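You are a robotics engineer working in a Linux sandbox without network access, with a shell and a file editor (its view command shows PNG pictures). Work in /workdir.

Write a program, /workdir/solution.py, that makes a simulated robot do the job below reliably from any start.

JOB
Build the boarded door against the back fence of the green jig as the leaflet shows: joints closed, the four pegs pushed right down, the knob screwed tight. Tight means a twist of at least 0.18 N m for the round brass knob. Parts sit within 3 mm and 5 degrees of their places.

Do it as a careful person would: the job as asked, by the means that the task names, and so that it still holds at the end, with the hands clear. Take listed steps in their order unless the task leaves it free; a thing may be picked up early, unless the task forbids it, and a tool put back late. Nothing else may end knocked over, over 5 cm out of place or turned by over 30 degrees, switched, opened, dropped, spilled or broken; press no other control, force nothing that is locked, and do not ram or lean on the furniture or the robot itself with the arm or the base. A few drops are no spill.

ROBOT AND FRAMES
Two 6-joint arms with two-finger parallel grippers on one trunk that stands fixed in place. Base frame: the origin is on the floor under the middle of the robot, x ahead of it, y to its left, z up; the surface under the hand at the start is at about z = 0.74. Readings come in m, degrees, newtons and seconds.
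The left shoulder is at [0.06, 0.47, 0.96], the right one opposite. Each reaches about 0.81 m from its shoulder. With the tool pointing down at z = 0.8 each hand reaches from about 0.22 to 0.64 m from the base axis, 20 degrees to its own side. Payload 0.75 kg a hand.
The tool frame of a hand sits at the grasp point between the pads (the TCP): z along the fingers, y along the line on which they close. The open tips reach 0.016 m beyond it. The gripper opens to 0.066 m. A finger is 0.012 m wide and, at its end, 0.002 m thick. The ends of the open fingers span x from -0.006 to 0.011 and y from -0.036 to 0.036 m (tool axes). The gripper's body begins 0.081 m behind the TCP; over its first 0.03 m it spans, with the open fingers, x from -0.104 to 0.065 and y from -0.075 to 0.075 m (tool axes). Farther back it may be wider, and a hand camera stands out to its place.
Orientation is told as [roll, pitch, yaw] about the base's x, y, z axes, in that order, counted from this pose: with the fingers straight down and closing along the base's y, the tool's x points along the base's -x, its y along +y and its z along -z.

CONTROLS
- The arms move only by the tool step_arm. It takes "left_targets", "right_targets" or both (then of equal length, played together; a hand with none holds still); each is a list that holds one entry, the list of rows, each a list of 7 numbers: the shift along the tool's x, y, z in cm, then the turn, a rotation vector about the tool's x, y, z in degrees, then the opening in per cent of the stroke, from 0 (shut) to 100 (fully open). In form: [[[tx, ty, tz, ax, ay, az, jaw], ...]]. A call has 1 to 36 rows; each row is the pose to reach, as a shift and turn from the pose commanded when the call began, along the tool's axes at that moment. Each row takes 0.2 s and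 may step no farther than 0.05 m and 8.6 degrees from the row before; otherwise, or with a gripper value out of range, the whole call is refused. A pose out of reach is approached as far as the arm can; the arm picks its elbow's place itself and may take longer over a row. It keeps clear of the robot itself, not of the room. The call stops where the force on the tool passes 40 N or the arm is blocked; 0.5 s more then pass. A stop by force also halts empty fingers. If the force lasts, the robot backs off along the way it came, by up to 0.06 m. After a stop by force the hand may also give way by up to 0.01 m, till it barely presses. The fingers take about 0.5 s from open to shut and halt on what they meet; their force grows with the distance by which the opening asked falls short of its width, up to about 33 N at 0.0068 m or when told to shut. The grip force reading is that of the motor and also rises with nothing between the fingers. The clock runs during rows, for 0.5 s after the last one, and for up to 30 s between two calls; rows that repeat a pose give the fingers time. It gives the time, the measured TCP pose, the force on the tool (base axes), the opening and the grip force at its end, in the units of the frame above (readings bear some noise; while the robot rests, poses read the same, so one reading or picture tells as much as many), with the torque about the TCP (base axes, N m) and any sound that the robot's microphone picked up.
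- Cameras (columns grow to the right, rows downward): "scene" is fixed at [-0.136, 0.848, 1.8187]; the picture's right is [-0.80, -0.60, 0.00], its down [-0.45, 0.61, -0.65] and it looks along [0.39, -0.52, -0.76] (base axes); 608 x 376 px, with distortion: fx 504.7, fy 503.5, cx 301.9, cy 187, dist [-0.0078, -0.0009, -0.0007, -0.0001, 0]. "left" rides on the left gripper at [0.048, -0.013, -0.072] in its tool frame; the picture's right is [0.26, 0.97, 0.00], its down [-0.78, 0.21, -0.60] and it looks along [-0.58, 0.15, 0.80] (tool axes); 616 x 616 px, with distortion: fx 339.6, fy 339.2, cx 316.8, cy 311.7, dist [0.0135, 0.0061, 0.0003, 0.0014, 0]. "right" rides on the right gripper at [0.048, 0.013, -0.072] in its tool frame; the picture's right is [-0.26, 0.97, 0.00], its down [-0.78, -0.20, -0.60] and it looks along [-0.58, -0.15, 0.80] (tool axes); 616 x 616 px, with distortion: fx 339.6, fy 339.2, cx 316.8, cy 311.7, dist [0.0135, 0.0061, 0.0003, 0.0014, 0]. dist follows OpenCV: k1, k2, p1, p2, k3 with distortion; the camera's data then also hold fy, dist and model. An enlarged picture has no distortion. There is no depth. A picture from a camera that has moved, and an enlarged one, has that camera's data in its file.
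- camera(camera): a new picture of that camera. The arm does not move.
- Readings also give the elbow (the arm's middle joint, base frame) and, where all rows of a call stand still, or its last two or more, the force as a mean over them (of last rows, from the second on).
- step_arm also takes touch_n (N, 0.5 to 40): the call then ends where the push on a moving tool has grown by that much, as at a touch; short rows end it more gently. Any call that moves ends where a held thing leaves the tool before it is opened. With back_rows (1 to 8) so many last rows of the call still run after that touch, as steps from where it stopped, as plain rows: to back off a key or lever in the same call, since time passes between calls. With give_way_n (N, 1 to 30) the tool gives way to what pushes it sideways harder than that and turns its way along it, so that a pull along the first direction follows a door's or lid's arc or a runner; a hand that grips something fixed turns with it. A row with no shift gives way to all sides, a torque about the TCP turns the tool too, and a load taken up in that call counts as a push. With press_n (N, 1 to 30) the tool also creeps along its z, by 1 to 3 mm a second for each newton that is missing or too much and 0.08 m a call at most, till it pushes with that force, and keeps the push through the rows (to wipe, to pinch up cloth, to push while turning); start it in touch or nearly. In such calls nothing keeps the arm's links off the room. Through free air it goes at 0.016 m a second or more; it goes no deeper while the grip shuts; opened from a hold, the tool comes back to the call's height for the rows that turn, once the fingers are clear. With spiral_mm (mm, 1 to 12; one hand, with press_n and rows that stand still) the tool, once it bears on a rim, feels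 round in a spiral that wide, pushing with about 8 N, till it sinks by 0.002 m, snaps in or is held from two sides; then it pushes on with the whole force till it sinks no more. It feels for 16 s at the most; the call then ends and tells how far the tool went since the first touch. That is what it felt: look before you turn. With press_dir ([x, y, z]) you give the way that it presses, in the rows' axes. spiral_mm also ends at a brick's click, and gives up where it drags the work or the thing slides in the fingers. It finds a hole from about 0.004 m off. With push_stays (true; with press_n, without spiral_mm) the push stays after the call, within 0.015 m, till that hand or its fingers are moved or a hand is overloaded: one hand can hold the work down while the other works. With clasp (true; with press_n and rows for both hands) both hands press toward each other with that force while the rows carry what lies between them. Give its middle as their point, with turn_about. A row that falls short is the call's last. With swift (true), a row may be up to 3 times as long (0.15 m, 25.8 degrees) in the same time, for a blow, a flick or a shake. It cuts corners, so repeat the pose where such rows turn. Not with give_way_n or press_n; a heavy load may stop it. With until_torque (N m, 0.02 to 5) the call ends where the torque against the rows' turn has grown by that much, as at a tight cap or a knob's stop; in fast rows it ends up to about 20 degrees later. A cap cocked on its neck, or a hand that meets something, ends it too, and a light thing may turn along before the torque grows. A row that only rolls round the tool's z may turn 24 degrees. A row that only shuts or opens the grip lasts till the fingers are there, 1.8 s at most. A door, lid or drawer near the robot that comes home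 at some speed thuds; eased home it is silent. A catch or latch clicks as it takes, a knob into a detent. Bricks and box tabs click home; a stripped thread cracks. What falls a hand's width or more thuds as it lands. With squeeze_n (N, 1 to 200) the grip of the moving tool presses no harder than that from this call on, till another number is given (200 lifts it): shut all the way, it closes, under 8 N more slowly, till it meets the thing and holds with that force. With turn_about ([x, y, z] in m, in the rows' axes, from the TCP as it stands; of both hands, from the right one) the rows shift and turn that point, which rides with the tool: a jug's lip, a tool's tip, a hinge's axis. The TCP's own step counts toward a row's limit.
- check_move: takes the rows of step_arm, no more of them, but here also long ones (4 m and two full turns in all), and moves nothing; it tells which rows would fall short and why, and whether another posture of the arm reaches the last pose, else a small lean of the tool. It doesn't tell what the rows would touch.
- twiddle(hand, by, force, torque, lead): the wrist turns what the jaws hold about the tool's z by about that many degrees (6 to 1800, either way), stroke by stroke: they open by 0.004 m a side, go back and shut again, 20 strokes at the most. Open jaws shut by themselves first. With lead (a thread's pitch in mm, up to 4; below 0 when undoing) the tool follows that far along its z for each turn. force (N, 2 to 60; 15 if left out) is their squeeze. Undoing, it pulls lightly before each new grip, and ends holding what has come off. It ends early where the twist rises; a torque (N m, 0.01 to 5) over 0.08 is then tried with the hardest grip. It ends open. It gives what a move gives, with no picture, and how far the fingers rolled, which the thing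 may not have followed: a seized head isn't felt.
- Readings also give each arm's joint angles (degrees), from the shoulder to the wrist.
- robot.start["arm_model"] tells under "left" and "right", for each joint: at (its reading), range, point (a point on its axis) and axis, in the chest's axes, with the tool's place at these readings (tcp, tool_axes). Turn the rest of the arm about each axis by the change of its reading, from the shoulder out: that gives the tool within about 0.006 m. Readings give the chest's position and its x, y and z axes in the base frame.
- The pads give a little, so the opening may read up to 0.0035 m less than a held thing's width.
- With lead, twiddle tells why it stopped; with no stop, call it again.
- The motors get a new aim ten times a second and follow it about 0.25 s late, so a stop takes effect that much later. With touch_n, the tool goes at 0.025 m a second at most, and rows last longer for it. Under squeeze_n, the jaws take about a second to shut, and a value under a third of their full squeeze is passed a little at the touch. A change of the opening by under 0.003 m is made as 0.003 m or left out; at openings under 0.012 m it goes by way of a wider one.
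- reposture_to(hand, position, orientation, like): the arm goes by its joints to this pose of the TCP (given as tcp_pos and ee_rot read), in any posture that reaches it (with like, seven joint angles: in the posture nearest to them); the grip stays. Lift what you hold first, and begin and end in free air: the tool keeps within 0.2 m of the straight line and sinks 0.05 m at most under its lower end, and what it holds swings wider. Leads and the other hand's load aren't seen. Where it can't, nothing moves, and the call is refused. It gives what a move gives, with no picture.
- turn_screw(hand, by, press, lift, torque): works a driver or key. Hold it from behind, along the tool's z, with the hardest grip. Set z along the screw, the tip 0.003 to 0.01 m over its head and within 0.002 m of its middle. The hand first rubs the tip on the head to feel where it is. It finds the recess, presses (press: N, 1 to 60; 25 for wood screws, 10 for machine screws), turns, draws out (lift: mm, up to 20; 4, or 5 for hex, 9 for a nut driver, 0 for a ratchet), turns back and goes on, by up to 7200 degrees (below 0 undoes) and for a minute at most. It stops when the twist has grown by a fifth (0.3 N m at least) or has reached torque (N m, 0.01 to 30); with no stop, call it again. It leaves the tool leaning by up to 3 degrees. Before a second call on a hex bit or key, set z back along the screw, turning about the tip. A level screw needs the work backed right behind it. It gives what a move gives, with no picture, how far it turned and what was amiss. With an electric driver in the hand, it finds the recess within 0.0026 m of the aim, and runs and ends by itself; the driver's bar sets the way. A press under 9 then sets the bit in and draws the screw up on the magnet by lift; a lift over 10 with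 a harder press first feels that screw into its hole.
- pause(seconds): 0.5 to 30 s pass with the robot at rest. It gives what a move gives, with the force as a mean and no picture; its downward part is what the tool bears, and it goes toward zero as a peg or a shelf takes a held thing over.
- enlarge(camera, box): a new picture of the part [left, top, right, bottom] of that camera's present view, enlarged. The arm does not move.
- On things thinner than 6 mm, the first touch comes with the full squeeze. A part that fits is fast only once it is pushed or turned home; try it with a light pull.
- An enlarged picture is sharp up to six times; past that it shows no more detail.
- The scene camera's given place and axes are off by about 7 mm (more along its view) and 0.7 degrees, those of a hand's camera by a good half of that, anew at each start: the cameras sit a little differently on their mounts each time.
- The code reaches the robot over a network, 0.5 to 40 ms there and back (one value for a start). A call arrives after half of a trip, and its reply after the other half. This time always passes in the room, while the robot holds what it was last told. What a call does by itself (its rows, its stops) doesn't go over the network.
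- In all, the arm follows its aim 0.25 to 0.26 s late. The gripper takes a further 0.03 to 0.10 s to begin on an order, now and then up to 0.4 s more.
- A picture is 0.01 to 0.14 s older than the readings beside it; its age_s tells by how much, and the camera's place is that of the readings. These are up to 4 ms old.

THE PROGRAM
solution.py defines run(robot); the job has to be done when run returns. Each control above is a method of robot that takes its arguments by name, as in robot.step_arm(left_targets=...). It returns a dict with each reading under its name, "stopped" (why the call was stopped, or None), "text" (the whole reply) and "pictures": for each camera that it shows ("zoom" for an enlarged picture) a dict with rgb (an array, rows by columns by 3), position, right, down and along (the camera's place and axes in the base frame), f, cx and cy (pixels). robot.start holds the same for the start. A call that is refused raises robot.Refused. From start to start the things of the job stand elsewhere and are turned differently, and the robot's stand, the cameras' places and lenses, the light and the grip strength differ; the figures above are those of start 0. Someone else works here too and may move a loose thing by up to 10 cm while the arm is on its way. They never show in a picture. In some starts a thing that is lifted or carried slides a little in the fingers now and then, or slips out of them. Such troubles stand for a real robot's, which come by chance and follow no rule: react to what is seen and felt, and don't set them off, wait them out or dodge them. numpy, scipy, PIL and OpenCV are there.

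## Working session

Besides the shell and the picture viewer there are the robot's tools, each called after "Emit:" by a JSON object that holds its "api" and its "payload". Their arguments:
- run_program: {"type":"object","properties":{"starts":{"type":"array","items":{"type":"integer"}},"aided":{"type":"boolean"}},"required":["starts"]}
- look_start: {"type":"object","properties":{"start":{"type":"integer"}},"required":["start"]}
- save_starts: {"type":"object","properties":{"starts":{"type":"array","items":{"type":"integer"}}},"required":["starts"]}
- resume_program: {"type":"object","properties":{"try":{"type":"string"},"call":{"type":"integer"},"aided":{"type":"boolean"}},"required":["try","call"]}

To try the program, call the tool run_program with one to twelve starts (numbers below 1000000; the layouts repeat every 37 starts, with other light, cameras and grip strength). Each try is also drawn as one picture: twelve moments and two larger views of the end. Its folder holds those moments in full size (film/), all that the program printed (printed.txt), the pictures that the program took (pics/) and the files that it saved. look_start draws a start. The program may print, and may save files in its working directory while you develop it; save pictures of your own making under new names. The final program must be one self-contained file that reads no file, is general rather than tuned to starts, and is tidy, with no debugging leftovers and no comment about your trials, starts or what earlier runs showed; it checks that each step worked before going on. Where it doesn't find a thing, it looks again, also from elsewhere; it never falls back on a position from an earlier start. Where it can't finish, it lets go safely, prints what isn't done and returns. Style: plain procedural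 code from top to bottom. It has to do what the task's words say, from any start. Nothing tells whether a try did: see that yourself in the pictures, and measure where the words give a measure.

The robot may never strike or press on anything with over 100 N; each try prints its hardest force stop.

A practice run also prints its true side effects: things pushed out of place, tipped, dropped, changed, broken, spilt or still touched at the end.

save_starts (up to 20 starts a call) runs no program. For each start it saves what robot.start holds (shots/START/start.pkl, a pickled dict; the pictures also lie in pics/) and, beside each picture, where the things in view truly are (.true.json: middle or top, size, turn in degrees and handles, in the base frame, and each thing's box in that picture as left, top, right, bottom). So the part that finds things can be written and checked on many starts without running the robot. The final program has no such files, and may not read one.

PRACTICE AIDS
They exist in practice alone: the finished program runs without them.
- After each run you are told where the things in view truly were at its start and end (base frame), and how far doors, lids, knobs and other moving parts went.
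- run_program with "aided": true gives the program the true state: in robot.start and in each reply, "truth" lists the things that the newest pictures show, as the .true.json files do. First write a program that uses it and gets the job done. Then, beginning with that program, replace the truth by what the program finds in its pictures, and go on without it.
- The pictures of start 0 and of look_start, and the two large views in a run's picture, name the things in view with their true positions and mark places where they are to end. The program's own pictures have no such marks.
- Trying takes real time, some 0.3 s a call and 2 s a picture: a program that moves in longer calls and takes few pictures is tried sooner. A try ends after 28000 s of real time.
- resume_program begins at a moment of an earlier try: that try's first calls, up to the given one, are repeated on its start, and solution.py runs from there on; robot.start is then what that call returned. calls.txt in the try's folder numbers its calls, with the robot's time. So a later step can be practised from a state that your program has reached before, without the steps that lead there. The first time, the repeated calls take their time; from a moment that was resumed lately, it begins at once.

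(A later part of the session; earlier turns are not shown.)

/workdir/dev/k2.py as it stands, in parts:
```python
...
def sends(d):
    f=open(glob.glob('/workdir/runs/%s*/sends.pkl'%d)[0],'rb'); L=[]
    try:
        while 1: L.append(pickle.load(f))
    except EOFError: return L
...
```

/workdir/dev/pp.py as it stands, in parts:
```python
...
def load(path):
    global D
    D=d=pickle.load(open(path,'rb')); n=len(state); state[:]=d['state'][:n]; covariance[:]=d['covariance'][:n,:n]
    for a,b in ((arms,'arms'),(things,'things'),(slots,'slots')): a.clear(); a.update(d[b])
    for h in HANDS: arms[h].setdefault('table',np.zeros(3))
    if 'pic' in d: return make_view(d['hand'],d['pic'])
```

Emit:
{"api": "run_program", "payload": {"starts": [11,17,18,10,8,15,16], "aided": true}}

```text
start 11: the program ran to its end; ended at 1449 s after 831 calls; force stops 0; side effects: none; picture: runs/030_start11/film.png
truly, at the start (base frame, m): plain stile middle [0.333, 0.287, 0.75], turned -173.0 degrees; studded stile middle [0.413, -0.101, 0.758], turned -179.0 degrees; door rail middle [0.35, 0.36, 0.75], turned -90.0 degrees; door rail middle [0.389, -0.197, 0.75], turned 95.0 degrees; pale door board middle [0.349, 0.433, 0.748], turned 4.0 degrees; dark door board middle [0.294, 0.539, 0.748], turned -12.0 degrees; pale door board middle [0.308, -0.323, 0.748], turned 3.0 degrees; walnut peg middle [0.515, 0.506, 0.764], turned -89.0 degrees; walnut peg middle [0.515, 0.472, 0.764], turned -89.0 degrees; walnut peg middle [0.588, 0.336, 0.758], turned -126.0 degrees; walnut peg middle [0.57, 0.278, 0.758], turned -127.0 degrees; brass knob rose middle [0.53, -0.225, 0.768], turned -71.0 degrees; round brass knob middle [0.55, -0.282, 0.781],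 turned -71.0 degrees; knob block middle [0.54, -0.254, 0.755], turned -71.0 degrees; leaflet middle [0.714, 0.041, 0.873], turned -84.0 degrees
truly, at the end (base frame, m): plain stile middle [0.475, 0.075, 0.762], turned -90.0 degrees; studded stile middle [0.315, 0.075, 0.769], turned -90.0 degrees; door rail middle [0.395, 0.185, 0.762], turned -90.0 degrees; door rail middle [0.395, -0.035, 0.762], turned 90.0 degrees; pale door board middle [0.434, 0.075, 0.76], turned -90.0 degrees; dark door board middle [0.395, 0.075, 0.76], turned -90.0 degrees; pale door board middle [0.355, 0.075, 0.76], turned -90.0 degrees; walnut peg middle [0.32, -0.035, 0.77], turned 147.0 degrees; walnut peg middle [0.32, 0.185, 0.77], turned 79.0 degrees; walnut peg middle [0.47, -0.035, 0.77], turned 169.0 degrees; walnut peg middle [0.47, 0.184, 0.77], turned -80.0 degrees; brass knob rose middle [0.315, 0.075, 0.774], turned -6.0 degrees; round brass knob middle [0.315, 0.075, 0.792], turned -53.0 degrees; short lattice strip middle [0.365, -0.614, 0.758], turned 0.0 degrees; short lattice strip middle [0.365, -0.648, 0.758], turned 0.0 degrees; strip rack middle [0.365, -0.665, 0.747], turned -90.0 degrees
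   ps6 ss5 lr6 rr5 db7 l13 fpb7 lpb6 pb8 kb8 k8 r7 p18 p28 p39 p48 pics 37 cpu 66 MB 315
The knob takes another try: the knob is not on the stud.
The door is built.

start 17: the program ran to its end; ended at 1518 s after 867 calls; force stops 0; side effects: none; picture: runs/030_start17/film.png
truly, at the start (base frame, m): plain stile middle [0.539, 0.152, 0.75], turned -2.0 degrees; studded stile middle [0.507, -0.233, 0.758], turned -177.0 degrees; door rail middle [0.388, 0.253, 0.75], turned -81.0 degrees; door rail middle [0.396, -0.331, 0.75], turned 96.0 degrees; pale door board middle [0.441, 0.336, 0.748], turned 1.0 degrees; dark door board middle [0.429, 0.44, 0.748], turned -155.0 degrees; pale door board middle [0.441, -0.43, 0.748], turned 16.0 degrees; walnut peg middle [0.585, 0.363, 0.764], turned -94.0 degrees; walnut peg middle [0.582, 0.329, 0.764], turned -94.0 degrees; walnut peg middle [0.579, 0.295, 0.764], turned -94.0 degrees; walnut peg middle [0.655, 0.269, 0.758], turned 17.0 degrees; brass knob rose middle [0.626, -0.308, 0.768], turned -94.0 degrees; round brass knob middle [0.622, -0.368, 0.781], turned -94.0 degrees; knob block middle [0.624, -0.338, 0.755], turned -94.0 degrees; peg block middle [0.581, 0.312, 0.749], turned -94.0 degrees
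truly, at the end (base frame, m): plain stile middle [0.575, -0.026, 0.762], turned -90.0 degrees; studded stile middle [0.415, -0.026, 0.769], turned -90.0 degrees; door rail middle [0.495, -0.136, 0.762], turned 90.0 degrees; pale door board middle [0.534, -0.026, 0.76], turned 90.0 degrees; dark door board middle [0.495, -0.026, 0.76], turned -90.0 degrees; pale door board middle [0.455, -0.026, 0.76], turned -90.0 degrees; walnut peg middle [0.42, -0.136, 0.77], turned -147.0 degrees; brass knob rose middle [0.416, -0.026, 0.774], turned -69.0 degrees; round brass knob middle [0.415, -0.026, 0.792], turned -78.0 degrees; short lattice strip middle [0.465, -0.714, 0.758], turned 0.0 degrees; peg block middle [0.581, 0.312, 0.749], turned -95.0 degrees; short lattice strip middle [0.465, -0.748, 0.758], turned 0.0 degrees; strip rack middle [0.465, -0.765, 0.747], turned -90.0 degrees; knob block middle [0.624, -0.338, 0.755], turned -94.0 degrees; long lattice strip middle [0.465, -0.782, 0.758], turned 0.0 degrees
   ps2 ss1 lr3 rr1 db3 l5 fpb3 lpb1 pb4 kb1 k1 r1 p13 p23 p32 p42 pics 50 cpu 76 MB 300
The door is built.

start 18: the program ran to its end; ended at 1668 s after 977 calls; force stops 0; side effects: none; picture: runs/030_start18/film.png
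truly, at the start (base frame, m): plain stile middle [0.748, 0.34, 0.75], turned 109.0 degrees; studded stile middle [0.42, -0.22, 0.758], turned -1.0 degrees; door rail middle [0.359, 0.166, 0.75], turned 72.0 degrees; door rail middle [0.382, -0.297, 0.75], turned 81.0 degrees; pale door board middle [0.445, 0.314, 0.748], turned 168.0 degrees; dark door board middle [0.425, 0.443, 0.748], turned 6.0 degrees; pale door board middle [0.419, -0.458, 0.748], turned 118.0 degrees; walnut peg middle [0.563, 0.433, 0.758], turned -39.0 degrees; walnut peg middle [0.607, 0.292, 0.756], turned 136.0 degrees; walnut peg middle [0.487, 0.227, 0.758], turned 26.0 degrees; brass knob rose middle [0.603, -0.277, 0.768], turned -68.0 degrees; round brass knob middle [0.626, -0.332, 0.781], turned -68.0 degrees; knob block middle [0.614, -0.305, 0.755], turned -68.0 degrees
truly, at the end (base frame, m): plain stile middle [0.575, -0.026, 0.762], turned -90.0 degrees; studded stile middle [0.415, -0.026, 0.769], turned -90.0 degrees; door rail middle [0.495, 0.084, 0.762], turned -90.0 degrees; door rail middle [0.495, -0.136, 0.762], turned 90.0 degrees; pale door board middle [0.534, -0.026, 0.76], turned -90.0 degrees; dark door board middle [0.495, -0.026, 0.76], turned 90.0 degrees; pale door board middle [0.455, -0.026, 0.76], turned 90.0 degrees; walnut peg middle [0.57, -0.136, 0.77], turned 79.0 degrees; walnut peg middle [0.42, -0.136, 0.77], turned 56.0 degrees; brass knob rose middle [0.415, -0.026, 0.774], turned -45.0 degrees; round brass knob middle [0.415, -0.026, 0.792], turned -53.0 degrees; short lattice strip middle [0.465, -0.714, 0.758], turned 0.0 degrees; short lattice strip middle [0.465, -0.748, 0.758], turned 0.0 degrees; strip rack middle [0.465, -0.765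, 0.747], turned -90.0 degrees; knob block middle [0.613, -0.305, 0.755], turned -68.0 degrees; long lattice strip middle [0.465, -0.782, 0.758], turned 0.0 degrees
   ps6 ss2 lr4 rr1 db6 l4 fpb4 lpb1 pb5 kb2 k2 r3 p14 p25 p35 p45 pics 44 cpu 75 MB 344
The left rail takes another try: the left arm stopped: stopped in row 5 (left hand): the held thing left the tool; the commanded pose is now the measured one.
The door is built.

start 10: the program ran to its end; ended at 1623 s after 912 calls; force stops 0; side effects: none; picture: runs/030_start10/film.png
truly, at the start (base frame, m): plain stile middle [0.494, 0.233, 0.75], turned -8.0 degrees; studded stile middle [0.553, -0.426, 0.758], turned -174.0 degrees; door rail middle [0.5, 0.31, 0.75], turned -90.0 degrees; door rail middle [0.482, -0.193, 0.75], turned -116.0 degrees; pale door board middle [0.475, 0.395, 0.748], turned 14.0 degrees; dark door board middle [0.497, 0.48, 0.748], turned 178.0 degrees; pale door board middle [0.438, -0.33, 0.748], turned 9.0 degrees; walnut peg middle [0.712, 0.36, 0.758], turned -108.0 degrees; walnut peg middle [0.634, 0.382, 0.764], turned -87.0 degrees; walnut peg middle [0.636, 0.348, 0.764], turned -87.0 degrees; walnut peg middle [0.684, 0.295, 0.758], turned 125.0 degrees; brass knob rose middle [0.652, -0.286, 0.768], turned -80.0 degrees; round brass knob middle [0.663, -0.345, 0.781], turned -80.0 degrees; knob block middle [0.658, -0.315, 0.755], turned -80.0 degrees
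truly, at the end (base frame, m): plain stile middle [0.625, 0.024, 0.762], turned -90.0 degrees; studded stile middle [0.465, 0.024, 0.769], turned -90.0 degrees; door rail middle [0.545, 0.134, 0.762], turned -90.0 degrees; door rail middle [0.545, -0.086, 0.762], turned 90.0 degrees; pale door board middle [0.584, 0.024, 0.76], turned 90.0 degrees; dark door board middle [0.545, 0.024, 0.76], turned -90.0 degrees; pale door board middle [0.505, 0.024, 0.76], turned -90.0 degrees; walnut peg middle [0.62, -0.086, 0.77], turned -147.0 degrees; walnut peg middle [0.47, -0.086, 0.77], turned -169.0 degrees; walnut peg middle [0.47, 0.134, 0.77], turned -124.0 degrees; walnut peg middle [0.62, 0.134, 0.77], turned 123.0 degrees; brass knob rose middle [0.465, 0.023, 0.774], turned -45.0 degrees; round brass knob middle [0.465, 0.024, 0.792], turned -44.0 degrees; short lattice strip middle [0.515, -0.664, 0.758], turned 0.0 degrees; short lattice strip middle [0.515, -0.698, 0.758], turned 0.0 degrees; strip rack middle [0.515, -0.715, 0.747], turned -90.0 degrees
   ps1 ss5 lr2 rr3 db1 l4 fpb1 lpb4 pb0 kb4 k4 r3 p10 p20 p30 p40 pics 40 cpu 74 MB 320
The first pale board takes another try: the first pale board is not there.
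The dark board takes another try: the left arm stopped: stopped in row 6 (left hand): the held thing left the tool; the commanded pose is now the measured one.
The door is built.

start 8: the program ran to its end; ended at 1408 s after 821 calls; force stops 0; side effects: none; picture: runs/030_start8/film.png
truly, at the start (base frame, m): plain stile middle [0.454, 0.221, 0.75], turned 180.0 degrees; studded stile middle [0.42, -0.168, 0.758], turned -172.0 degrees; door rail middle [0.328, 0.289, 0.75], turned -95.0 degrees; door rail middle [0.43, -0.264, 0.75], turned 96.0 degrees; pale door board middle [0.414, 0.379, 0.748], turned 5.0 degrees; dark door board middle [0.329, 0.497, 0.748], turned 6.0 degrees; pale door board middle [0.402, -0.386, 0.748], turned -157.0 degrees; walnut peg middle [0.582, 0.443, 0.764], turned -100.0 degrees; walnut peg middle [0.576, 0.41, 0.764], turned -100.0 degrees; walnut peg middle [0.57, 0.377, 0.764], turned -100.0 degrees; walnut peg middle [0.612, 0.297, 0.758], turned 142.0 degrees; brass knob rose middle [0.606, -0.304, 0.768], turned -119.0 degrees; round brass knob middle [0.577, -0.356, 0.781], turned -119.0 degrees; knob block middle [0.591, -0.33, 0.755], turned -119.0 degrees
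truly, at the end (base frame, m): plain stile middle [0.525, 0.025, 0.762], turned -90.0 degrees; studded stile middle [0.365, 0.025, 0.769], turned -90.0 degrees; door rail middle [0.445, 0.135, 0.762], turned -90.0 degrees; door rail middle [0.445, -0.085, 0.762], turned 90.0 degrees; pale door board middle [0.484, 0.025, 0.76], turned 90.0 degrees; dark door board middle [0.445, 0.025, 0.76], turned 90.0 degrees; pale door board middle [0.405, 0.026, 0.76], turned 90.0 degrees; walnut peg middle [0.52, 0.135, 0.77], turned -170.0 degrees; walnut peg middle [0.37, 0.136, 0.77], turned 56.0 degrees; walnut peg middle [0.37, -0.084, 0.77], turned 147.0 degrees; walnut peg middle [0.52, -0.085, 0.77], turned 56.0 degrees; brass knob rose middle [0.366, 0.025, 0.774], turned -74.0 degrees; round brass knob middle [0.365, 0.025, 0.792], turned -96.0 degrees; short lattice strip middle [0.415, -0.664, 0.758], turned 0.0 degrees; short lattice strip middle [0.415, -0.698, 0.758], turned 0.0 degrees; peg block middle [0.573, 0.393, 0.749], turned -100.0 degrees
   ps1 ss1 lr1 rr1 db0 l4 fpb0 lpb1 pb1 kb2 k2 r2 p12 p21 p31 p41 pics 52 cpu 70 MB 299
The door is built.

start 15: the program ran to its end; ended at 1576 s after 874 calls; force stops 0; side effects: none; picture: runs/030_start15/film.png
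truly, at the start (base frame, m): plain stile middle [0.452, 0.235, 0.75], turned -4.0 degrees; studded stile middle [0.48, -0.183, 0.758], turned 174.0 degrees; door rail middle [0.439, 0.313, 0.75], turned -90.0 degrees; door rail middle [0.42, -0.287, 0.75], turned 93.0 degrees; pale door board middle [0.4, 0.383, 0.748], turned 6.0 degrees; dark door board middle [0.438, 0.469, 0.748], turned -7.0 degrees; pale door board middle [0.446, -0.453, 0.748], turned 136.0 degrees; walnut peg middle [0.563, 0.419, 0.756], turned 17.0 degrees; walnut peg middle [0.666, 0.344, 0.758], turned 78.0 degrees; brass knob rose middle [0.64, -0.278, 0.768], turned -91.0 degrees; round brass knob middle [0.639, -0.338, 0.781], turned -91.0 degrees; knob block middle [0.64, -0.308, 0.755], turned -91.0 degrees
truly, at the end (base frame, m): plain stile middle [0.575, 0.024, 0.762], turned -90.0 degrees; studded stile middle [0.415, 0.025, 0.769], turned -90.0 degrees; door rail middle [0.495, 0.135, 0.762], turned -90.0 degrees; door rail middle [0.495, -0.085, 0.762], turned 90.0 degrees; pale door board middle [0.535, 0.025, 0.76], turned 90.0 degrees; dark door board middle [0.495, 0.025, 0.76], turned 90.0 degrees; pale door board middle [0.455, 0.025, 0.76], turned 90.0 degrees; walnut peg middle [0.57, -0.086, 0.77], turned 11.0 degrees; walnut peg middle [0.42, 0.135, 0.77], turned -124.0 degrees; walnut peg middle [0.42, -0.085, 0.77], turned -101.0 degrees; walnut peg middle [0.57, 0.134, 0.77], turned 56.0 degrees; brass knob rose middle [0.415, 0.025, 0.774], turned -44.0 degrees; round brass knob middle [0.415, 0.025, 0.792], turned -77.0 degrees; short lattice strip middle [0.465, -0.664, 0.758], turned 0.0 degrees; short lattice strip middle [0.465, -0.698, 0.758],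 turned 0.0 degrees; strip rack middle [0.465, -0.715, 0.747], turned -90.0 degrees
   ps4 ss7 lr3 rr8 db2 l5 fpb2 lpb9 pb4 kb8 k7 r7 p15 p23 p34 p44 pics 39 cpu 68 MB 321
The right rail takes another try: the right arm stopped: stopped in row 6 (right hand): the held thing left the tool; the commanded pose is now the measured one.
The knob takes another try: something is in the way of the right hand.
The door is built.

start 16: the program ran to its end; ended at 2265 s after 1070 calls; force stops 0; side effects: none; picture: runs/030_start16/film.png
truly, at the start (base frame, m): plain stile middle [0.56, 0.211, 0.75], turned -2.0 degrees; studded stile middle [0.578, -0.173, 0.758], turned -180.0 degrees; door rail middle [0.513, 0.316, 0.75], turned -86.0 degrees; door rail middle [0.402, -0.356, 0.75], turned -31.0 degrees; pale door board middle [0.438, 0.382, 0.748], turned 1.0 degrees; dark door board middle [0.481, 0.474, 0.748], turned 11.0 degrees; pale door board middle [0.592, -0.393, 0.748], turned -99.0 degrees; walnut peg middle [0.644, 0.442, 0.764], turned -73.0 degrees; walnut peg middle [0.654, 0.409, 0.764], turned -73.0 degrees; walnut peg middle [0.664, 0.376, 0.764], turned -73.0 degrees; walnut peg middle [0.702, 0.35, 0.758], turned 166.0 degrees; brass knob rose middle [0.73, -0.263, 0.768], turned -102.0 degrees; round brass knob middle [0.718, -0.322, 0.781], turned -102.0 degrees; knob block middle [0.724, -0.292, 0.755], turned -102.0 degrees
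truly, at the end (base frame, m): plain stile middle [0.625, 0.025, 0.762], turned -90.0 degrees; studded stile middle [0.463, 0.027, 0.769], turned -90.0 degrees; door rail middle [0.544, 0.135, 0.762], turned -91.0 degrees; door rail middle [0.544, -0.085, 0.762], turned 89.0 degrees; pale door board middle [0.585, 0.025, 0.76], turned 90.0 degrees; dark door board middle [0.546, 0.025, 0.76], turned 90.0 degrees; pale door board middle [0.506, 0.026, 0.76], turned -90.0 degrees; brass knob rose middle [0.463, 0.027, 0.775], turned -97.0 degrees; round brass knob middle [0.52, -0.055, 0.78], turned -46.0 degrees; short lattice strip middle [0.515, -0.664, 0.758], turned 0.0 degrees; short lattice strip middle [0.515, -0.698, 0.758], turned 0.0 degrees; strip rack middle [0.515, -0.715, 0.747], turned -90.0 degrees; long lattice strip middle [0.515, -0.732, 0.758], turned 0.0 degrees; peg block middle [0.659, 0.395, 0.749], turned -73.0 degrees; long lattice strip middle [0.515, -0.766, 0.758], turned 0.0 degrees
   ps6 ss5 lr6 rr4 db8 l8 fpb6 lpb5 pb7 kb4 k5 r5 p17 p28 p37 p48 pics 52 cpu 72 MB 294
The dark board takes another try: the dark board does not go home.
The knob takes another try: the knob is not on the stud.
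The knob takes another try: the knob cannot be found.
The knob takes another try: the knob cannot be found.
Stopped, because the knob could not be fitted.  Not fitted: knob.
```

View /workdir/runs/030_start16/film.png

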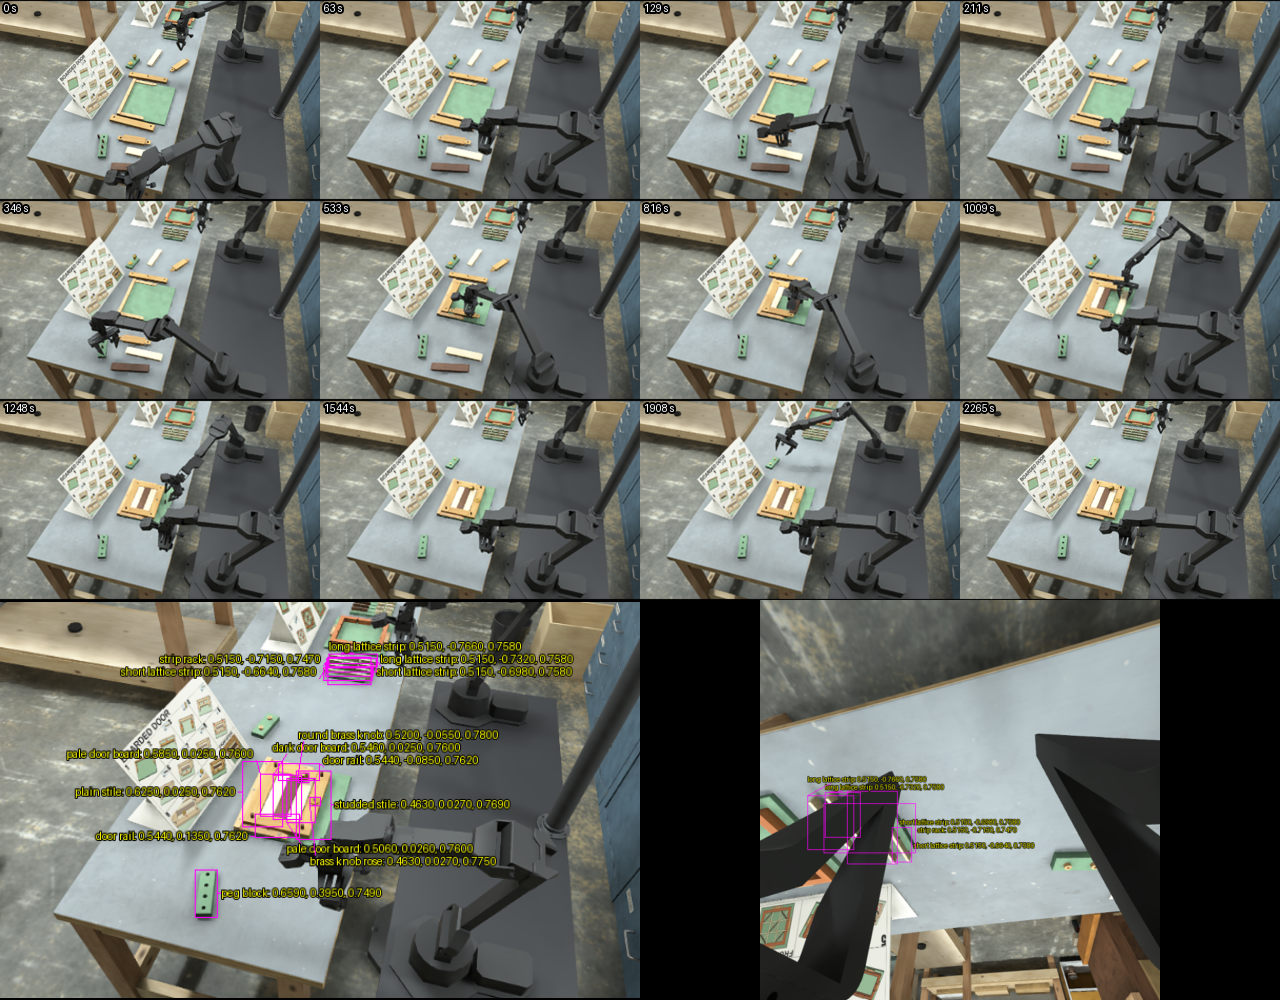

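```bash
cd /workdir && awk '/===== knob/{f=1} f' runs/030_start16/trace.txt | head -120 | cut -c1-200
```

```text
c734 t1420 ===== knob
c734 t1420 # plan knob [(np.float64(inf), 'left', 0), (np.float64(inf), 'right', 30), (np.float64(4.3), 'right', 30), (np.float64(4.4), 'right', 30)]
c735 t1422 glide right [453.   24.  817.6] miss [-0.8 -1.6 -2. ] 0.6 F [-0.3 -0.4 -4.2] o 49.9
c739 t1430   v739 l:0.78 kb:0.67 /7
c739 t1430     err kb(0.8,3.6)
c739 t1430   v739 k:0.94 /0
c741 t1434 glide right [ 715.8 -318.7  810.2] miss [ 0.7 -0.2  0.6] 0.1 F [-11.9  -1.9   1.6] o 45.9
c742 t1435 glide right [ 719.7 -317.4  794.8] miss [-1.3 -0.5 -0.9] 0.3 F [-12.3  -2.8   2.7] o 45.9
c743 t1436 glide right [ 719.7 -317.4  794.8] miss [-0.8 -0.3 -0.5] 0.2 F [-11.4  -2.4   0.9] o 45.9
c746 t1440 glide right [ 719.9 -317.5  816.4] miss [1.5 0.1 1.7] 0.4 F [ 3.6  0.1 -4.7] o 26.6
c749 t1450 glide right [424.7  36.6 794.2] miss [-0.1  0.2 -1. ] 0.3 F [0.1 1.5 1.8] o 26.6
c750 t1450   v750 j:0.66 /1
c750 t1450   v750 k:0.86 /1
c750 t1450 # over knob [16.9  8.6 13.1] 1.1
c751 t1453 glide right [408.7  27.5 786.4] miss [-0.1 -0.6 -0.4] 0.3 F [ 6.   8.5 -3.9] o 26.6
c752 t1453   v752 j:0.54 /1
c752 t1453   v752 k:0.72 /1
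c752 t1453   v752 k:0.77 /0
c752 t1453   v752 k:0.81 /0
c752 t1453 # over knob [-0.5 -0.6  7. ] 0.3
c753 t1455 glide right [408.8  27.6 782.2] miss [-0.4  0.4  0.2] 0.4 F [-3.  -6.6  1.3] o 26.6
c754 t1456 glide right [408.8  27.6 778.5] miss [-0.3  1.8  2. ] 0.5 F [-4.6 -7.1  2.5] o 26.6
c756 t1459 glide right [409.3  29.1 805.2] miss [-0.  -0.7 -0.9] 0.4 F [ 0.7  1.4 -3.5] o 45.7
c756 t1459 # plan knob [(np.float64(1.0), 'left', 4)]
c757 t1461 glide right [409.3  28.4 822.2] miss [1.2 2.7 3.3] 0.6 F [ 0.4  0.4 -2.6] o 45.7
c760 t1471 glide left [407.9  31.  815. ] miss [-0.6  1.6 -3.3] 0.6 F [-5.9  7.6  1.5] o 29.9
c762 t1472   v762 j:0.71 ps:0.78 ss:0.84 rr:0.62 l:0.81 kb:0.61 db:0.89 p2:0.84 p4:0.98 r:0.92 /19
c762 t1472     err ps(-2.5,5.1) ss(-0.9,3.5) rr(-1.5,5.0) db(3.3,4.6) p2(-0.4,5.2) p4(0.2,2.8) r(-1.4,3.2)
c762 t1472   v762 k:0.90 /1
c764 t1476 glide left [408.5  30.  795.9] miss [ 0.2 -0.5 -1.1] 0.2 F [ 0.3 -1.7  2.1] o 45.7
c765 t1478 glide left [408.9  29.6 779.9] miss [ 1.9 -0.   0.9] 0.7 F [-3.2  2.9  1.9] o 45.7
c766 t1479 glide left [408.9  29.6 779.9] miss [ 0.8  0.1 -0.1] 0.3 F [-5.9  8.2  0.9] o 45.7
c769 t1483 glide left [409.2  29.3 801.8] miss [-0.1  0.4 -3.8] 0.7 F [ 0.9  1.1 -4.7] o 26.6
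c770 t1485 glide left [409.   29.7 814.7] miss [-0.4  0.5 -2.6] 0.5 F [-0.2 -1.7 -4.5] o 26.6
c772 t1490 glide left [476.6  17.  829.1] miss [ 0.1 -0.5 13.5] 1.1 F [-11.6  12.7   4.9] o 26.6
c773 t1492 glide left [476.6  17.  829.1] miss [ 1.4 -1.5 22.2] 1.7 F [-8.2 10.3  6.3] o 26.6
c774 t1494 glide left [476.6  17.  829.1] miss [ 1.1 -0.5 21.3] 1.4 F [-9.2 10.1  7. ] o 26.6
c775 t1495 glide left [476.6  17.  829.1] miss [ 2.8 -3.  13.1] 2.0 F [-3.5  3.9  4.9] o 26.6
c776 t1497 glide left [476.6  17.  829.1] miss [-2.4  3.3 -0.7] 0.6 F [-6.3  7.   2.5] o 26.6
c777 t1498 glide left [476.6  17.  829.1] miss [-0.7  2.  10.1] 0.3 F [-5.4  5.8  5. ] o 26.6
c778 t1498   v778 j:0.86 ss:0.93 r:0.80 /5
c778 t1498     err ss(-0.1,2.4) r(-0.4,2.1)
c778 t1498   v778 k:0.89 /6
c778 t1498 # over knob [11.  -8.7 20.4] 0.3
c779 t1503 glide left [464.5  28.4 825.1] miss [-3.   1.9 -7.8] 1.9 F [ 10.8 -11.6  -0.8] o 26.6
c780 t1505 glide left [464.5  28.4 825.1] miss [-2.5  2.8 -7.8] 1.6 F [ 10.4 -11.8  -2.1] o 26.6
c781 t1506 glide left [464.5  28.4 825.1] miss [-2.2  2.2 -6.2] 1.3 F [ 6.6 -6.8 -2.8] o 26.6
c782 t1508 glide left [464.5  28.4 825.1] miss [-1.4  2.9 -6. ] 1.2 F [-0.1  0.8 -4.1] o 26.6
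c783 t1509 glide left [464.5  28.4 825.1] miss [-0.3  0.8 -0.6] 0.4 F [ 6.6 -8.3 -3. ] o 26.6
c784 t1509   v784 j:0.74 ss:0.88 r:0.87 /11
c784 t1509     err ss(-0.1,2.3) r(-0.5,2.1)
c784 t1509   v784 k:0.96 /0
c784 t1509 # over knob [ 1.3 -0.5  7. ] 0.5
c785 t1511 glide left [464.4  28.3 821.1] miss [1.  0.1 0.1] 0.2 F [ 10.4 -11.7  -2.4] o 26.6
c786 t1512 glide left [464.4  28.3 821.1] miss [-1.7  2.5 -3.6] 1.0 F [ 6.1 -8.2  6.9] o 26.6
c787 t1513 glide left [464.4  28.3 821.1] miss [ 4.1 -4.   6.6] 1.5 F [ 7.  -7.2 -2.6] o 26.6
c788 t1515 glide left [464.4  28.3 821.1] miss [-5.4  6.3 -7.6] 2.7 F [ 2.2 -3.1 15.9] o 26.8
c789 t1517 glide left [464.4  28.3 821.1] miss [-0.7  1.  -0.8] 0.3 F [  9.9 -11.3  -3.1] o 26.6
c790 t1518 glide left [464.4  28.3 821.1] miss [ 2.  -1.9 -8.3] 0.3 F [-8.4  9.3  0.9] o 26.6
c791 t1519 glide left [464.4  28.3 821.1] miss [ 0.2  0.5 -0.2] 0.2 F [ 10.6 -12.1  -1.5] o 26.6
c792 t1521 glide left [464.4  28.3 812.6] miss [ 2.8 -2.1 -3.8] 0.5 F [-2.5  2.5  4.4] o 26.6
c792 t1521 #   dip [0.2 0.4 2.8] -> [ 3.1 -2.3 -9.3] [-2.5  2.5  4.4]
c798 t1530   v798 j:0.96 ss:0.63 k:0.52 /10
c798 t1530   v798 j:0.96 ss:0.83 /8
c798 t1530     err ss(-1.7,3.6)
c800 t1534 glide left [461.3  28.1 836.4] miss [ 1.7 -1.4 14.5] 0.6 F [-1.   1.8 -3.1] o 43.6
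c805 t1544 glide right [ 301.6 -460.8 1045.1] miss [ 0.1 -0.   0.8] 0.1 F [ 0.5  0.9 -2.8] o 45.7
c810 t1552   v810 j:0.89 ps:0.88 lr:0.90 rr:0.90 db:0.78 lpb:0.84 ss:0.93 /17
c810 t1552     err ps(-4.5,5.7) lr(-4.2,4.9) rr(-3.5,5.4) db(1.0,5.4) lpb(-2.5,3.8) ss(-1.9,3.2)
c810 t1552   v810 k:0.19 /3
c810 t1552   v810 k:0.28 /5
c810 t1552   v810 k:0.66 /28
c812 t1559   v812 j:0.95 ps:0.77 lr:0.80 rr:0.94 db:0.91 lpb:0.88 ss:0.72 /21
c812 t1559     err ps(-2.9,5.6) lr(-3.3,4.2) rr(-2.3,5.6) db(0.2,5.0) lpb(-1.9,3.4) ss(-1.5,2.8)
c812 t1559   v812 k:0.21 /1
c812 t1559   v812 k:0.19 /9
c812 t1559   v812 k:0.51 /25
c815 t1569   v815 j:0.77 ps:0.78 lr:0.80 db:0.90 lpb:0.90 ss:0.85 /26
c815 t1569     err ps(-3.2,4.9) lr(-2.6,4.4) db(1.9,4.3) lpb(-1.5,4.1) ss(-1.5,3.0)
c815 t1569   v815 k:0.23 /0
c815 t1569   v815 k:0.26 /1
c815 t1569   v815 k:0.45 /24
c820 t1582   v820 kb:0.90 /5
c820 t1582     err kb(0.9,4.6)
c822 t1588   v822 j:0.90 /1
c826 t1602   v826 j:0.81 /1
c831 t1617   v831 j:0.95 ps:0.89 ss:0.94 lr:0.96 rr:0.85 lpb:0.86 kb:0.91 db:0.89 p2:0.94 p3:0.98 p4:0.93 r:0.74 /24
c831 t1617     err ps(-2.9,4.8) ss(-1.7,2.8) lr(-1.7,4.4) rr(-3.1,5.3) lpb(-1.7,4.0) db(1.9,4.2) p2(-2.2,6.9) p3(-2.7,3.2) p4(-0.8,1.9) r(-2.1,2.1)
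c831 t1617   v831 k:0.24 /12
c833 t1623   v833 j:0.88 ps:0.84 ss:0.93 lr:0.94 l:0.72 pb:0.69 p1:0.87 p3:0.96 /65
c833 t1623     err ps(-2.7,4.3) ss(-1.7,3.0) lr(-1.6,4.3) pb(-5.2,3.6) p1(-6.3,4.7) p3(-2.8,4.0)
c833 t1623   v833 k:0.36 /16
c837 t1634   v837 j:0.53 ps:0.70 rr:0.63 l:0.41 lpb:0.69 pb:0.21 kb:0.76 db:0.57 p2:0.45 /51
c837 t1634   v837 j:0.53 ps:0.70 rr:0.64 l:0.43 lpb:0.66 kb:0.77 db:0.50 p2:0.48 /48
c837 t1634   v837 j:0.51 ps:0.70 rr:0.60 lpb:0.66 kb:0.75 db:0.56 p2:0.45 /49
c837 t1634   v837 j:0.51 ps:0.65 rr:0.63 lpb:0.66 kb:0.77 db:0.57 /44
c837 t1634   v837 ps:0.64 rr:0.65 lpb:0.67 kb:0.77 db:0.76 /34
c837 t1634     err ps(-2.4,4.3) rr(-3.2,5.1) lpb(-1.6,3.9) kb(0.9,4.8) db(1.6,4.1)
c837 t1634   v837 k:0.06 /0
c841 t1648   v841 j:0.29 ps:0.84 rr:0.74 l:0.56 kb:0.96 p2:0.98 /40
c841 t1648   v841 ps:0.82 rr:0.73 l:0.56 kb:0.96 p2:0.98 /37
c841 t1648   v841 ps:0.85 rr:0.74 kb:0.92 p2:0.98 /32
c841 t1648     err ps(-2.4,4.4) rr(-2.7,4.7) kb(0.9,4.8) p2(-1.1,5.5)
c841 t1648   v841 k:0.10 /1
c843 t1652   v843 j:0.70 ps:0.95 l:0.57 kb:0.96 /27
c843 t1652   v843 j:0.70 ps:0.95 kb:0.98 /19
c843 t1652     err ps(-1.9,4.4) kb(1.1,4.8)
c843 t1652   v843 k:0.46 /55
c845 t1655   v845 j:0.81 ps:0.89 l:0.60 kb:0.95 /4
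c845 t1655   v845 j:0.81 ps:0.89 kb:0.95 /4
c845 t1655     err ps(-1.9,4.3) kb(1.2,4.8)
c845 t1655   v845 k:0.31 /28
c850 t1668   v850 j:0.91 ps:0.93 rr:0.75 l:0.68 kb:0.83 p2:0.94 /31
c850 t1668     err ps(-1.8,4.3) rr(-2.3,4.6) p2(-0.6,5.3)
c850 t1668   v850 k:0.38 /46
c850 t1668   v850 k:0.30 /16
c850 t1668   v850 k:0.40 /35
c850 t1668   v850 k:0.14 /42
c850 t1668   v850 k:0.23 /15
c850 t1668   v850 k:0.38 /13
```

```bash
cd /workdir && cat > dev/sd.py <<'EOF'
import pickle,sys,numpy as np
np.set_printoptions(precision=1,suppress=True,linewidth=220)
f=open('/workdir/runs/%s/sends.pkl'%sys.argv[1],'rb'); a,b=int(sys.argv[2]),int(sys.argv[3])
while True:
    try: d=pickle.load(f)
    except EOFError: break
    if a<=d['n']<=b: print(d['n'],d['hand'][0],'aim',np.degrees(d['aim']),'q-aim',np.degrees(d['q']-d['aim']),'ways',d['ways'],'learnt',np.degrees(d['learnt'][0,1:3]),np.degrees(d['learnt'][1,1:3]))
EOF
python3 dev/sd.py 030_start16 768 800; grep -n "===== knob" runs/030_start10/trace.txt; awk '/===== knob/{f=1} f' runs/030_start10/trace.txt | grep -v "  v\|err" | head -70 | cut -c1-170
```

```text
769 l aim [-53.3  48.5  59.    3.1  63.6  -3.6] q-aim [ 0.   2.9  0.2 -0.1  0.4 -0. ] ways [ 0. -1. -1.  0.  1.  0.] learnt [ 0.  -0.2] [-0.1  0.2]
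770 l aim [-53.3  47.9  57.6   3.1  66.4  -3.5] q-aim [ 0.   2.6  0.6 -0.   0.1 -0.1] ways [ 0. -1. -1.  0.  1.  0.] learnt [ 0.  -0.2] [-0.1  0.2]
771 l aim [-48.7  71.9  10.2   2.7  90.4  -1.2] q-aim [-0.2 -3.9  6.5  0.  -2.9 -0. ] ways [ 1.  1. -1. -1.  1.  1.] learnt [ 0.2 -0.3] [-0.1  0.1]
772 l aim [-49.4  72.3   9.7   2.9  90.8  -1.9] q-aim [ 0.3 -4.2  7.8  0.  -3.6 -0.2] ways [-1.  1. -1.  0.  1. -1.] learnt [-0.1  0. ] [0.1 0.2]
773 l aim [-48.8  72.7   9.3   2.9  91.3  -1.3] q-aim [-0.3 -4.9  7.2 -0.  -3.4 -0.5] ways [ 1.  1. -1.  0.  1.  1.] learnt [-0.4  0.3] [0.2 0.4]
774 l aim [-49.   73.1   8.9   2.9  91.7  -1.5] q-aim [ 0.  -5.3  7.7  0.1 -3.7 -0.3] ways [ 0.  1. -1.  0.  1.  0.] learnt [-0.7  0.6] [0.3 0.5]
775 l aim [-49.   73.5   8.5   2.8  90.8  -1.5] q-aim [ 0.  -5.4  9.1  0.2 -4.7 -0.3] ways [ 0.  1. -1. -1. -1.  0.] learnt [-1.   0.9] [0.4 0.6]
776 l aim [-49.   74.    8.1   2.9  92.3  -1.5] q-aim [ 0.  -5.5 11.3  0.  -5.7 -0.2] ways [ 0.  1. -1.  0.  1.  0.] learnt [-1.3  1.2] [0.5 0.7]
777 l aim [-49.   74.4   7.6   2.9  92.7  -1.5] q-aim [ 0.  -6.1 10.2  0.1 -5.1 -0.2] ways [ 0.  1. -1.  0.  1.  0.] learnt [-1.6  1.5] [0.7 0.8]
779 l aim [-49.5  57.9  37.7   2.8  77.   -1.7] q-aim [ 0.2  3.  -1.3  0.2  1.  -0. ] ways [-1. -1.  1. -1. -1.  0.] learnt [-1.9  1.8] [0.8 1. ]
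780 l aim [-48.9  57.5  38.1   3.   76.6  -1.7] q-aim [-0.3  2.7 -0.2  0.1  0.3 -0.1] ways [ 1. -1.  1.  0. -1.  0.] learnt [-1.6  1.5] [0.9 1.1]
781 l aim [-48.9  57.1  38.4   2.8  76.2  -1.7] q-aim [-0.3  2.8 -0.2 -0.   0.4  0.2] ways [ 1. -1.  1. -1. -1.  0.] learnt [-1.3  1.3] [1.  1.2]
782 l aim [-49.2  56.8  38.6   3.2  75.8  -2. ] q-aim [ 0.   3.  -0.2 -0.2  0.6  0.3] ways [ 0. -1.  1.  1. -1. -1.] learnt [-1.1  1.2] [1.1 1.2]
783 l aim [-49.5  56.5  38.6   2.8  75.6  -1.8] q-aim [ 0.3  2.8 -0.4  0.2  0.6  0.1] ways [-1. -1.  1. -1. -1.  0.] learnt [-0.9  1.1] [1.2 1.2]
785 l aim [-49.5  55.7  41.1   3.   73.6  -1.7] q-aim [ 0.3  2.8 -0.3  0.   0.3 -0. ] ways [-1. -1.  1.  0. -1.  0.] learnt [-0.8  1. ] [1.2 1.3]
786 l aim [-49.5  57.8  41.2   3.   74.9  -1.7] q-aim [ 0.3  0.9 -0.2 -0.  -0.3 -0. ] ways [-1.  0.  1.  0.  0.  0.] learnt [-0.8  1. ] [1.2 1.3]
787 l aim [-49.2  55.6  39.4   3.   73.7  -1.7] q-aim [ 0.   2.5  0.8  0.  -0.3 -0.1] ways [ 0. -1.  0.  0. -1.  0.] learnt [-0.8  1. ] [1.2 1.3]
788 l aim [-49.2  60.   41.2   2.8  76.2  -1.7] q-aim [ 0.  -0.8 -0.5  0.1 -0.2 -0. ] ways [ 0.  1.  1. -1.  1.  0.] learnt [-0.9  1. ] [1.2 1.3]
789 l aim [-49.2  55.6  41.3   3.   73.7  -1.7] q-aim [ 0.   2.7 -0.1  0.   0.3 -0.1] ways [ 0. -1.  1.  0. -1.  0.] learnt [-0.7  0.9] [1.1 1.3]
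790 l aim [-49.2  59.6  37.6   3.   74.8  -1.7] q-aim [ 0.1  0.7  1.1 -0.1 -0.2  0. ] ways [ 0.  1. -1.  0.  0.  0.] learnt [-0.7  1. ] [1.1 1.3]
791 l aim [-49.2  55.4  41.4   3.   73.7  -1.7] q-aim [ 0.   2.7  0.1  0.  -0.1  0. ] ways [ 0. -1.  1.  0. -1.  0.] learnt [-0.4  0.7] [1.  1.2]
792 l aim [-49.2  59.8  40.1   3.   72.8  -1.6] q-aim [ 0.1 -0.   0.5  0.  -0.3 -0.1] ways [ 0.  1.  0.  0. -1.  0.] learnt [-0.4  0.9] [0.9 1.1]
794 l aim [-49.2  59.8  40.1   3.   72.8 160. ] q-aim [-0.3  0.9  0.1 -0.   0.2 -0.3] ways [ 0.  1.  0.  0. -1.  0.] learnt [-0.4  0.9] [0.9 1.1]
800 l aim [ -49.5   55.6   34.8    3.    79.9 -156.3] q-aim [ 0.   2.3  1.3  0.1 -0.3 -0.1] ways [ 0. -1. -1.  0.  1.  0.] learnt [-0.4  0.9] [0.9 1.1]
756:c680 t1300 ===== knob
c680 t1300 ===== knob
c680 t1300 # plan knob [(np.float64(inf), 'left', 0), (np.float64(inf), 'right', 20), (np.float64(3.2), 'right', 20), (np.float64(4.0), 'right', 30)]
c681 t1303 glide right [460.9  23.8 821.8] miss [ 0.2  0.2 -0.7] 0.2 F [ 3.   4.7 -2.8] o 49.8
c686 t1312 glide right [ 658.  -346.9  810.7] miss [ 0.6 -0.2 -0.7] 0.1 F [-4.8 -0.6  1.3] o 45.9
c687 t1313 glide right [ 660.8 -346.4  795. ] miss [-1.1 -0.1 -1.6] 0.3 F [-8.3 -1.5  2.1] o 45.9
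c688 t1314 glide right [ 660.8 -346.4  795. ] miss [1.3 0.3 1.1] 0.2 F [-0.5 -0.6 -2.1] o 45.9
c689 t1315 glide right [ 660.8 -346.4  795. ] miss [1.2 0.5 1.3] 0.2 F [ 7.7  1.8 -2.3] o 45.9
c690 t1316 glide right [ 660.8 -346.4  795. ] miss [ 0.1  0.2 -0.4] 0.1 F [ 9.8  2.9 -2.1] o 45.9
c693 t1320 glide right [ 660.7 -346.2  816.9] miss [-2.4 -0.5 -3.9] 0.5 F [ 1.5 -0.2 -4. ] o 26.7
c696 t1330 glide right [418.8  41.5 794.3] miss [ 0.1 -0.8  0.2] 0.3 F [0.5 1.3 1.7] o 26.7
c697 t1330 # over knob [ 9.5 14.4 15.3] 0.7
c698 t1333 glide right [409.6  26.2 786.4] miss [ 0.4  0.2 -0.9] 0.3 F [ 5.6  8.2 -3.9] o 26.7
c699 t1333 # over knob [0.2 0.3 5.9] 0.3
c700 t1334 glide right [409.5  26.  782.7] miss [-0.2 -0.1 -0.1] 0.2 F [ 2.2  1.9 -0.6] o 26.7
c701 t1336 glide right [409.5  26.  779. ] miss [-0.3  0.1  1.1] 0.1 F [-3.2 -3.   1.7] o 26.7
c703 t1338 glide right [411.   26.2 805.6] miss [-0.1 -0.6 -0.3] 0.3 F [-0.3  0.3 -3.8] o 45.6
c703 t1338 # plan knob [(np.float64(1.2), 'left', 4)]
c704 t1340 glide right [410.9  25.6 822.1] miss [ 0.1 -0.8 -0.7] 0.3 F [ 0.7 -0.1 -4.2] o 45.6
c707 t1350 glide left [407.8  26.4 815. ] miss [-0.1 -0.4  0.6] 0.2 F [0.5 0.2 1.5] o 29.7
c711 t1356 glide left [408.1  25.5 795.8] miss [-1.   0.9 -0.4] 0.4 F [-2.4  2.3  2.7] o 45.6
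c712 t1358 glide left [408.5  25.1 779.8] miss [-1.1  0.6 -0.7] 0.4 F [-4.3  4.3  2. ] o 45.6
c713 t1358 glide left [408.5  25.1 779.8] miss [-1.  -0.9 -0.7] 0.3 F [ 4.2 -6.2 -2.2] o 45.6
c714 t1359 glide left [408.5  25.1 779.8] miss [ 0.  -0.9 -0.4] 0.2 F [ 6.5 -8.  -3. ] o 45.6
c717 t1363 glide left [407.9  25.5 801.5] miss [-0.2  0.8 -4.4] 0.3 F [-0.6  1.5 -3.8] o 26.4
c718 t1365 glide left [407.6  26.3 819.6] miss [-0.2 -0.2 -3.7] 0.3 F [ 1.4 -3.1 -3.7] o 26.4
c720 t1369 # over knob [10.1 -8.4 15. ] 0.2
c721 t1374 glide left [462.   24.6 821.8] miss [-0.7 -0.  -4.5] 0.4 F [ 11.2 -11.4  -3. ] o 26.4
c722 t1375 glide left [462.   24.6 821.8] miss [-1.9  1.1 -2.5] 0.5 F [-2.6  1.8 -2.5] o 26.4
c723 t1376 glide left [462.   24.6 821.8] miss [ 0.2 -0.8  1.3] 0.2 F [-9.3  9.3  1.2] o 26.4
c724 t1377 glide left [462.   24.6 821.8] miss [-0.2  0.1 -1.6] 0.3 F [ 8.  -9.4 -2.1] o 26.4
c725 t1378 glide left [462.   24.6 821.8] miss [ 0.2 -0.8  0.1] 0.3 F [ 2.8 -3.8 -0.1] o 26.4
c726 t1378 # over knob [ 0.5 -1.2  7.6] 0.2
c727 t1380 glide left [462.   24.6 817.6] miss [-0.7  0.5 -0.6] 0.2 F [ 8.  -7.7 -1.4] o 26.4
c728 t1381 glide left [462.   24.6 817.6] miss [-0.6  0.7 -1.8] 0.2 F [ 1.4 -2.1 -0.7] o 26.4
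c729 t1382 glide left [462.   24.6 817.6] miss [-0.9  0.8  1.4] 0.3 F [-7.   6.9 -0.9] o 26.4
c730 t1383 glide left [462.   24.6 817.6] miss [-0.5  0.5 -0.8] 0.3 F [-9.5  9.6 -0.3] o 26.4
c731 t1384 glide left [462.   24.6 817.6] miss [ 0.8 -0.7  2.9] 0.2 F [ 0.  -0.3 -2. ] o 26.4
c732 t1385 glide left [462.   24.6 817.6] miss [ 1.7 -1.7  2.4] 0.4 F [  9.4 -10.5  -3. ] o 26.4
c733 t1387 glide left [462.   24.6 817.6] miss [ 1.  -1.  -0.2] 0.4 F [ 10.9 -11.7  -2.6] o 26.4
c734 t1388 glide left [462.   24.6 809.1] miss [ 0.9 -0.6  1.6] 0.3 F [-1.4  2.3  3.8] o 26.4
c734 t1388 #   dip [ 1.  -1.1  2.8] -> [ 1.  -0.7 -3.9] [-1.4  2.3  3.8]
c741 t1401 glide left [462.4  23.9 810. ] miss [ 1.5 -0.   3.1] 0.4 F [-7.5  8.2  0.8] o 44.1
c742 t1402 glide left [462.4  23.9 810. ] miss [-0.1 -0.1 -3.6] 0.1 F [ 5.6 -5.2  0.4] o 44.1
c743 t1403 glide left [462.4  23.9 810. ] miss [ 0.3 -0.8  6. ] 0.4 F [-1.7  1.4 -2.6] o 44.1
c744 t1404 glide left [462.4  23.9 810. ] miss [-0.2  0.6 -4.2] 0.3 F [ 2.4 -5.   1.1] o 44.1
c745 t1406 glide left [462.4  23.9 810. ] miss [-0.6 -0.1 -0.7] 0.2 F [-5.8  6.4  0.7] o 44.1
c751 t1414 # knob 4.9 160 2.9 [] [-180.6   -1.1    0.5]
c757 t1422 glide left [462.   25.9 809.2] miss [-0.  -0.2 -0.1] 0.4 F [ 10.5 -11.   -2.5] o 44.1
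c763 t1430 # knob 4.2 160 3.6 [] [-181.     0.9    0.4]
c769 t1438 glide left [462.   26.2 808. ] miss [-0.8  1.2 -0.9] 0.2 F [-4.5  5.8  1.3] o 43.5
c770 t1440 glide left [462.   26.2 808. ] miss [-0.   0.1 -5.6] 0.2 F [ 6.4 -7.3  0.4] o 43.5
c771 t1441 glide left [462.   26.2 808. ] miss [-0.8  0.9 -0.5] 0.3 F [ 3.  -2.6 -2.9] o 43.5
c772 t1442 glide left [462.   26.2 808. ] miss [-0.1  0.3  0.5] 0.1 F [-3.3  3.9  1.3] o 43.5
c778 t1450 # knob 3.0 160 4.1 [] [-181.     1.2    0.4]
c784 t1458 glide left [462.2  25.9 807. ] miss [ 1.2 -0.9  2.2] 0.3 F [ 6.7 -5.1 -2.5] o 43.8
c785 t1459 glide left [462.2  25.9 807. ] miss [ 1.2 -0.9  2.5] 0.3 F [ 7.3 -8.5 -1.1] o 43.8
c786 t1460 glide left [462.2  25.9 807. ] miss [-1.3  1.6 -1. ] 0.6 F [-0.7  1.9 -3. ] o 43.8
c787 t1461 glide left [462.2  25.9 807. ] miss [ 1.  -1.8  5.8] 0.4 F [-3.3  2.8 -1.3] o 43.8
c788 t1463 glide left [462.2  25.9 807. ] miss [ 1.5 -1.2  1. ] 0.4 F [ 7.  -7.4 -1.9] o 43.8
c789 t1464 glide left [462.2  25.9 807. ] miss [-0.2  0.6  0.6] 0.2 F [-1.1  1.8 -2. ] o 43.8
c795 t1472 # knob 2.0 160 4.2 [] [-180.8    0.9    0.4]
c801 t1480 glide left [461.8  26.3 805.9] miss [-0.5  0.8 -0.6] 0.5 F [-9.4 10.2  1.6] o 43.5
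c802 t1482 glide left [461.8  26.3 805.9] miss [ 0.1 -0.7 -1.2] 0.2 F [ 6.6 -6.9 -2.8] o 43.5
c803 t1482 glide left [461.8  26.3 805.9] miss [ 0.7 -1.5 -0. ] 0.4 F [  9.8 -11.5  -1.7] o 43.5
c804 t1483 glide left [461.8  26.3 805.9] miss [-0.1 -0.5  0.4] 0.2 F [ 8.  -9.3 -2.8] o 43.5
c826 t1501 # knob 0.9 160 4.1 [] [-181.1    1.2    0.4]
c832 t1509 glide left [460.   26.7 805.1] miss [ 0.3 -1.1 -0.9] 0.3 F [-0.6  1.3  0.2] o 43.8
c833 t1510 glide left [460.   26.7 805.1] miss [-1.4  0.1  0. ] 0.3 F [  9.5 -12.   -2.5] o 43.8
c834 t1511 glide left [460.   26.7 805.1] miss [-1.   1.3 -0.5] 0.4 F [-9.2  9.9  0.3] o 43.8
c835 t1512 glide left [460.   26.7 805.1] miss [0.1 0.  0. ] 0.2 F [-8.5  9.7  0.3] o 43.8
```

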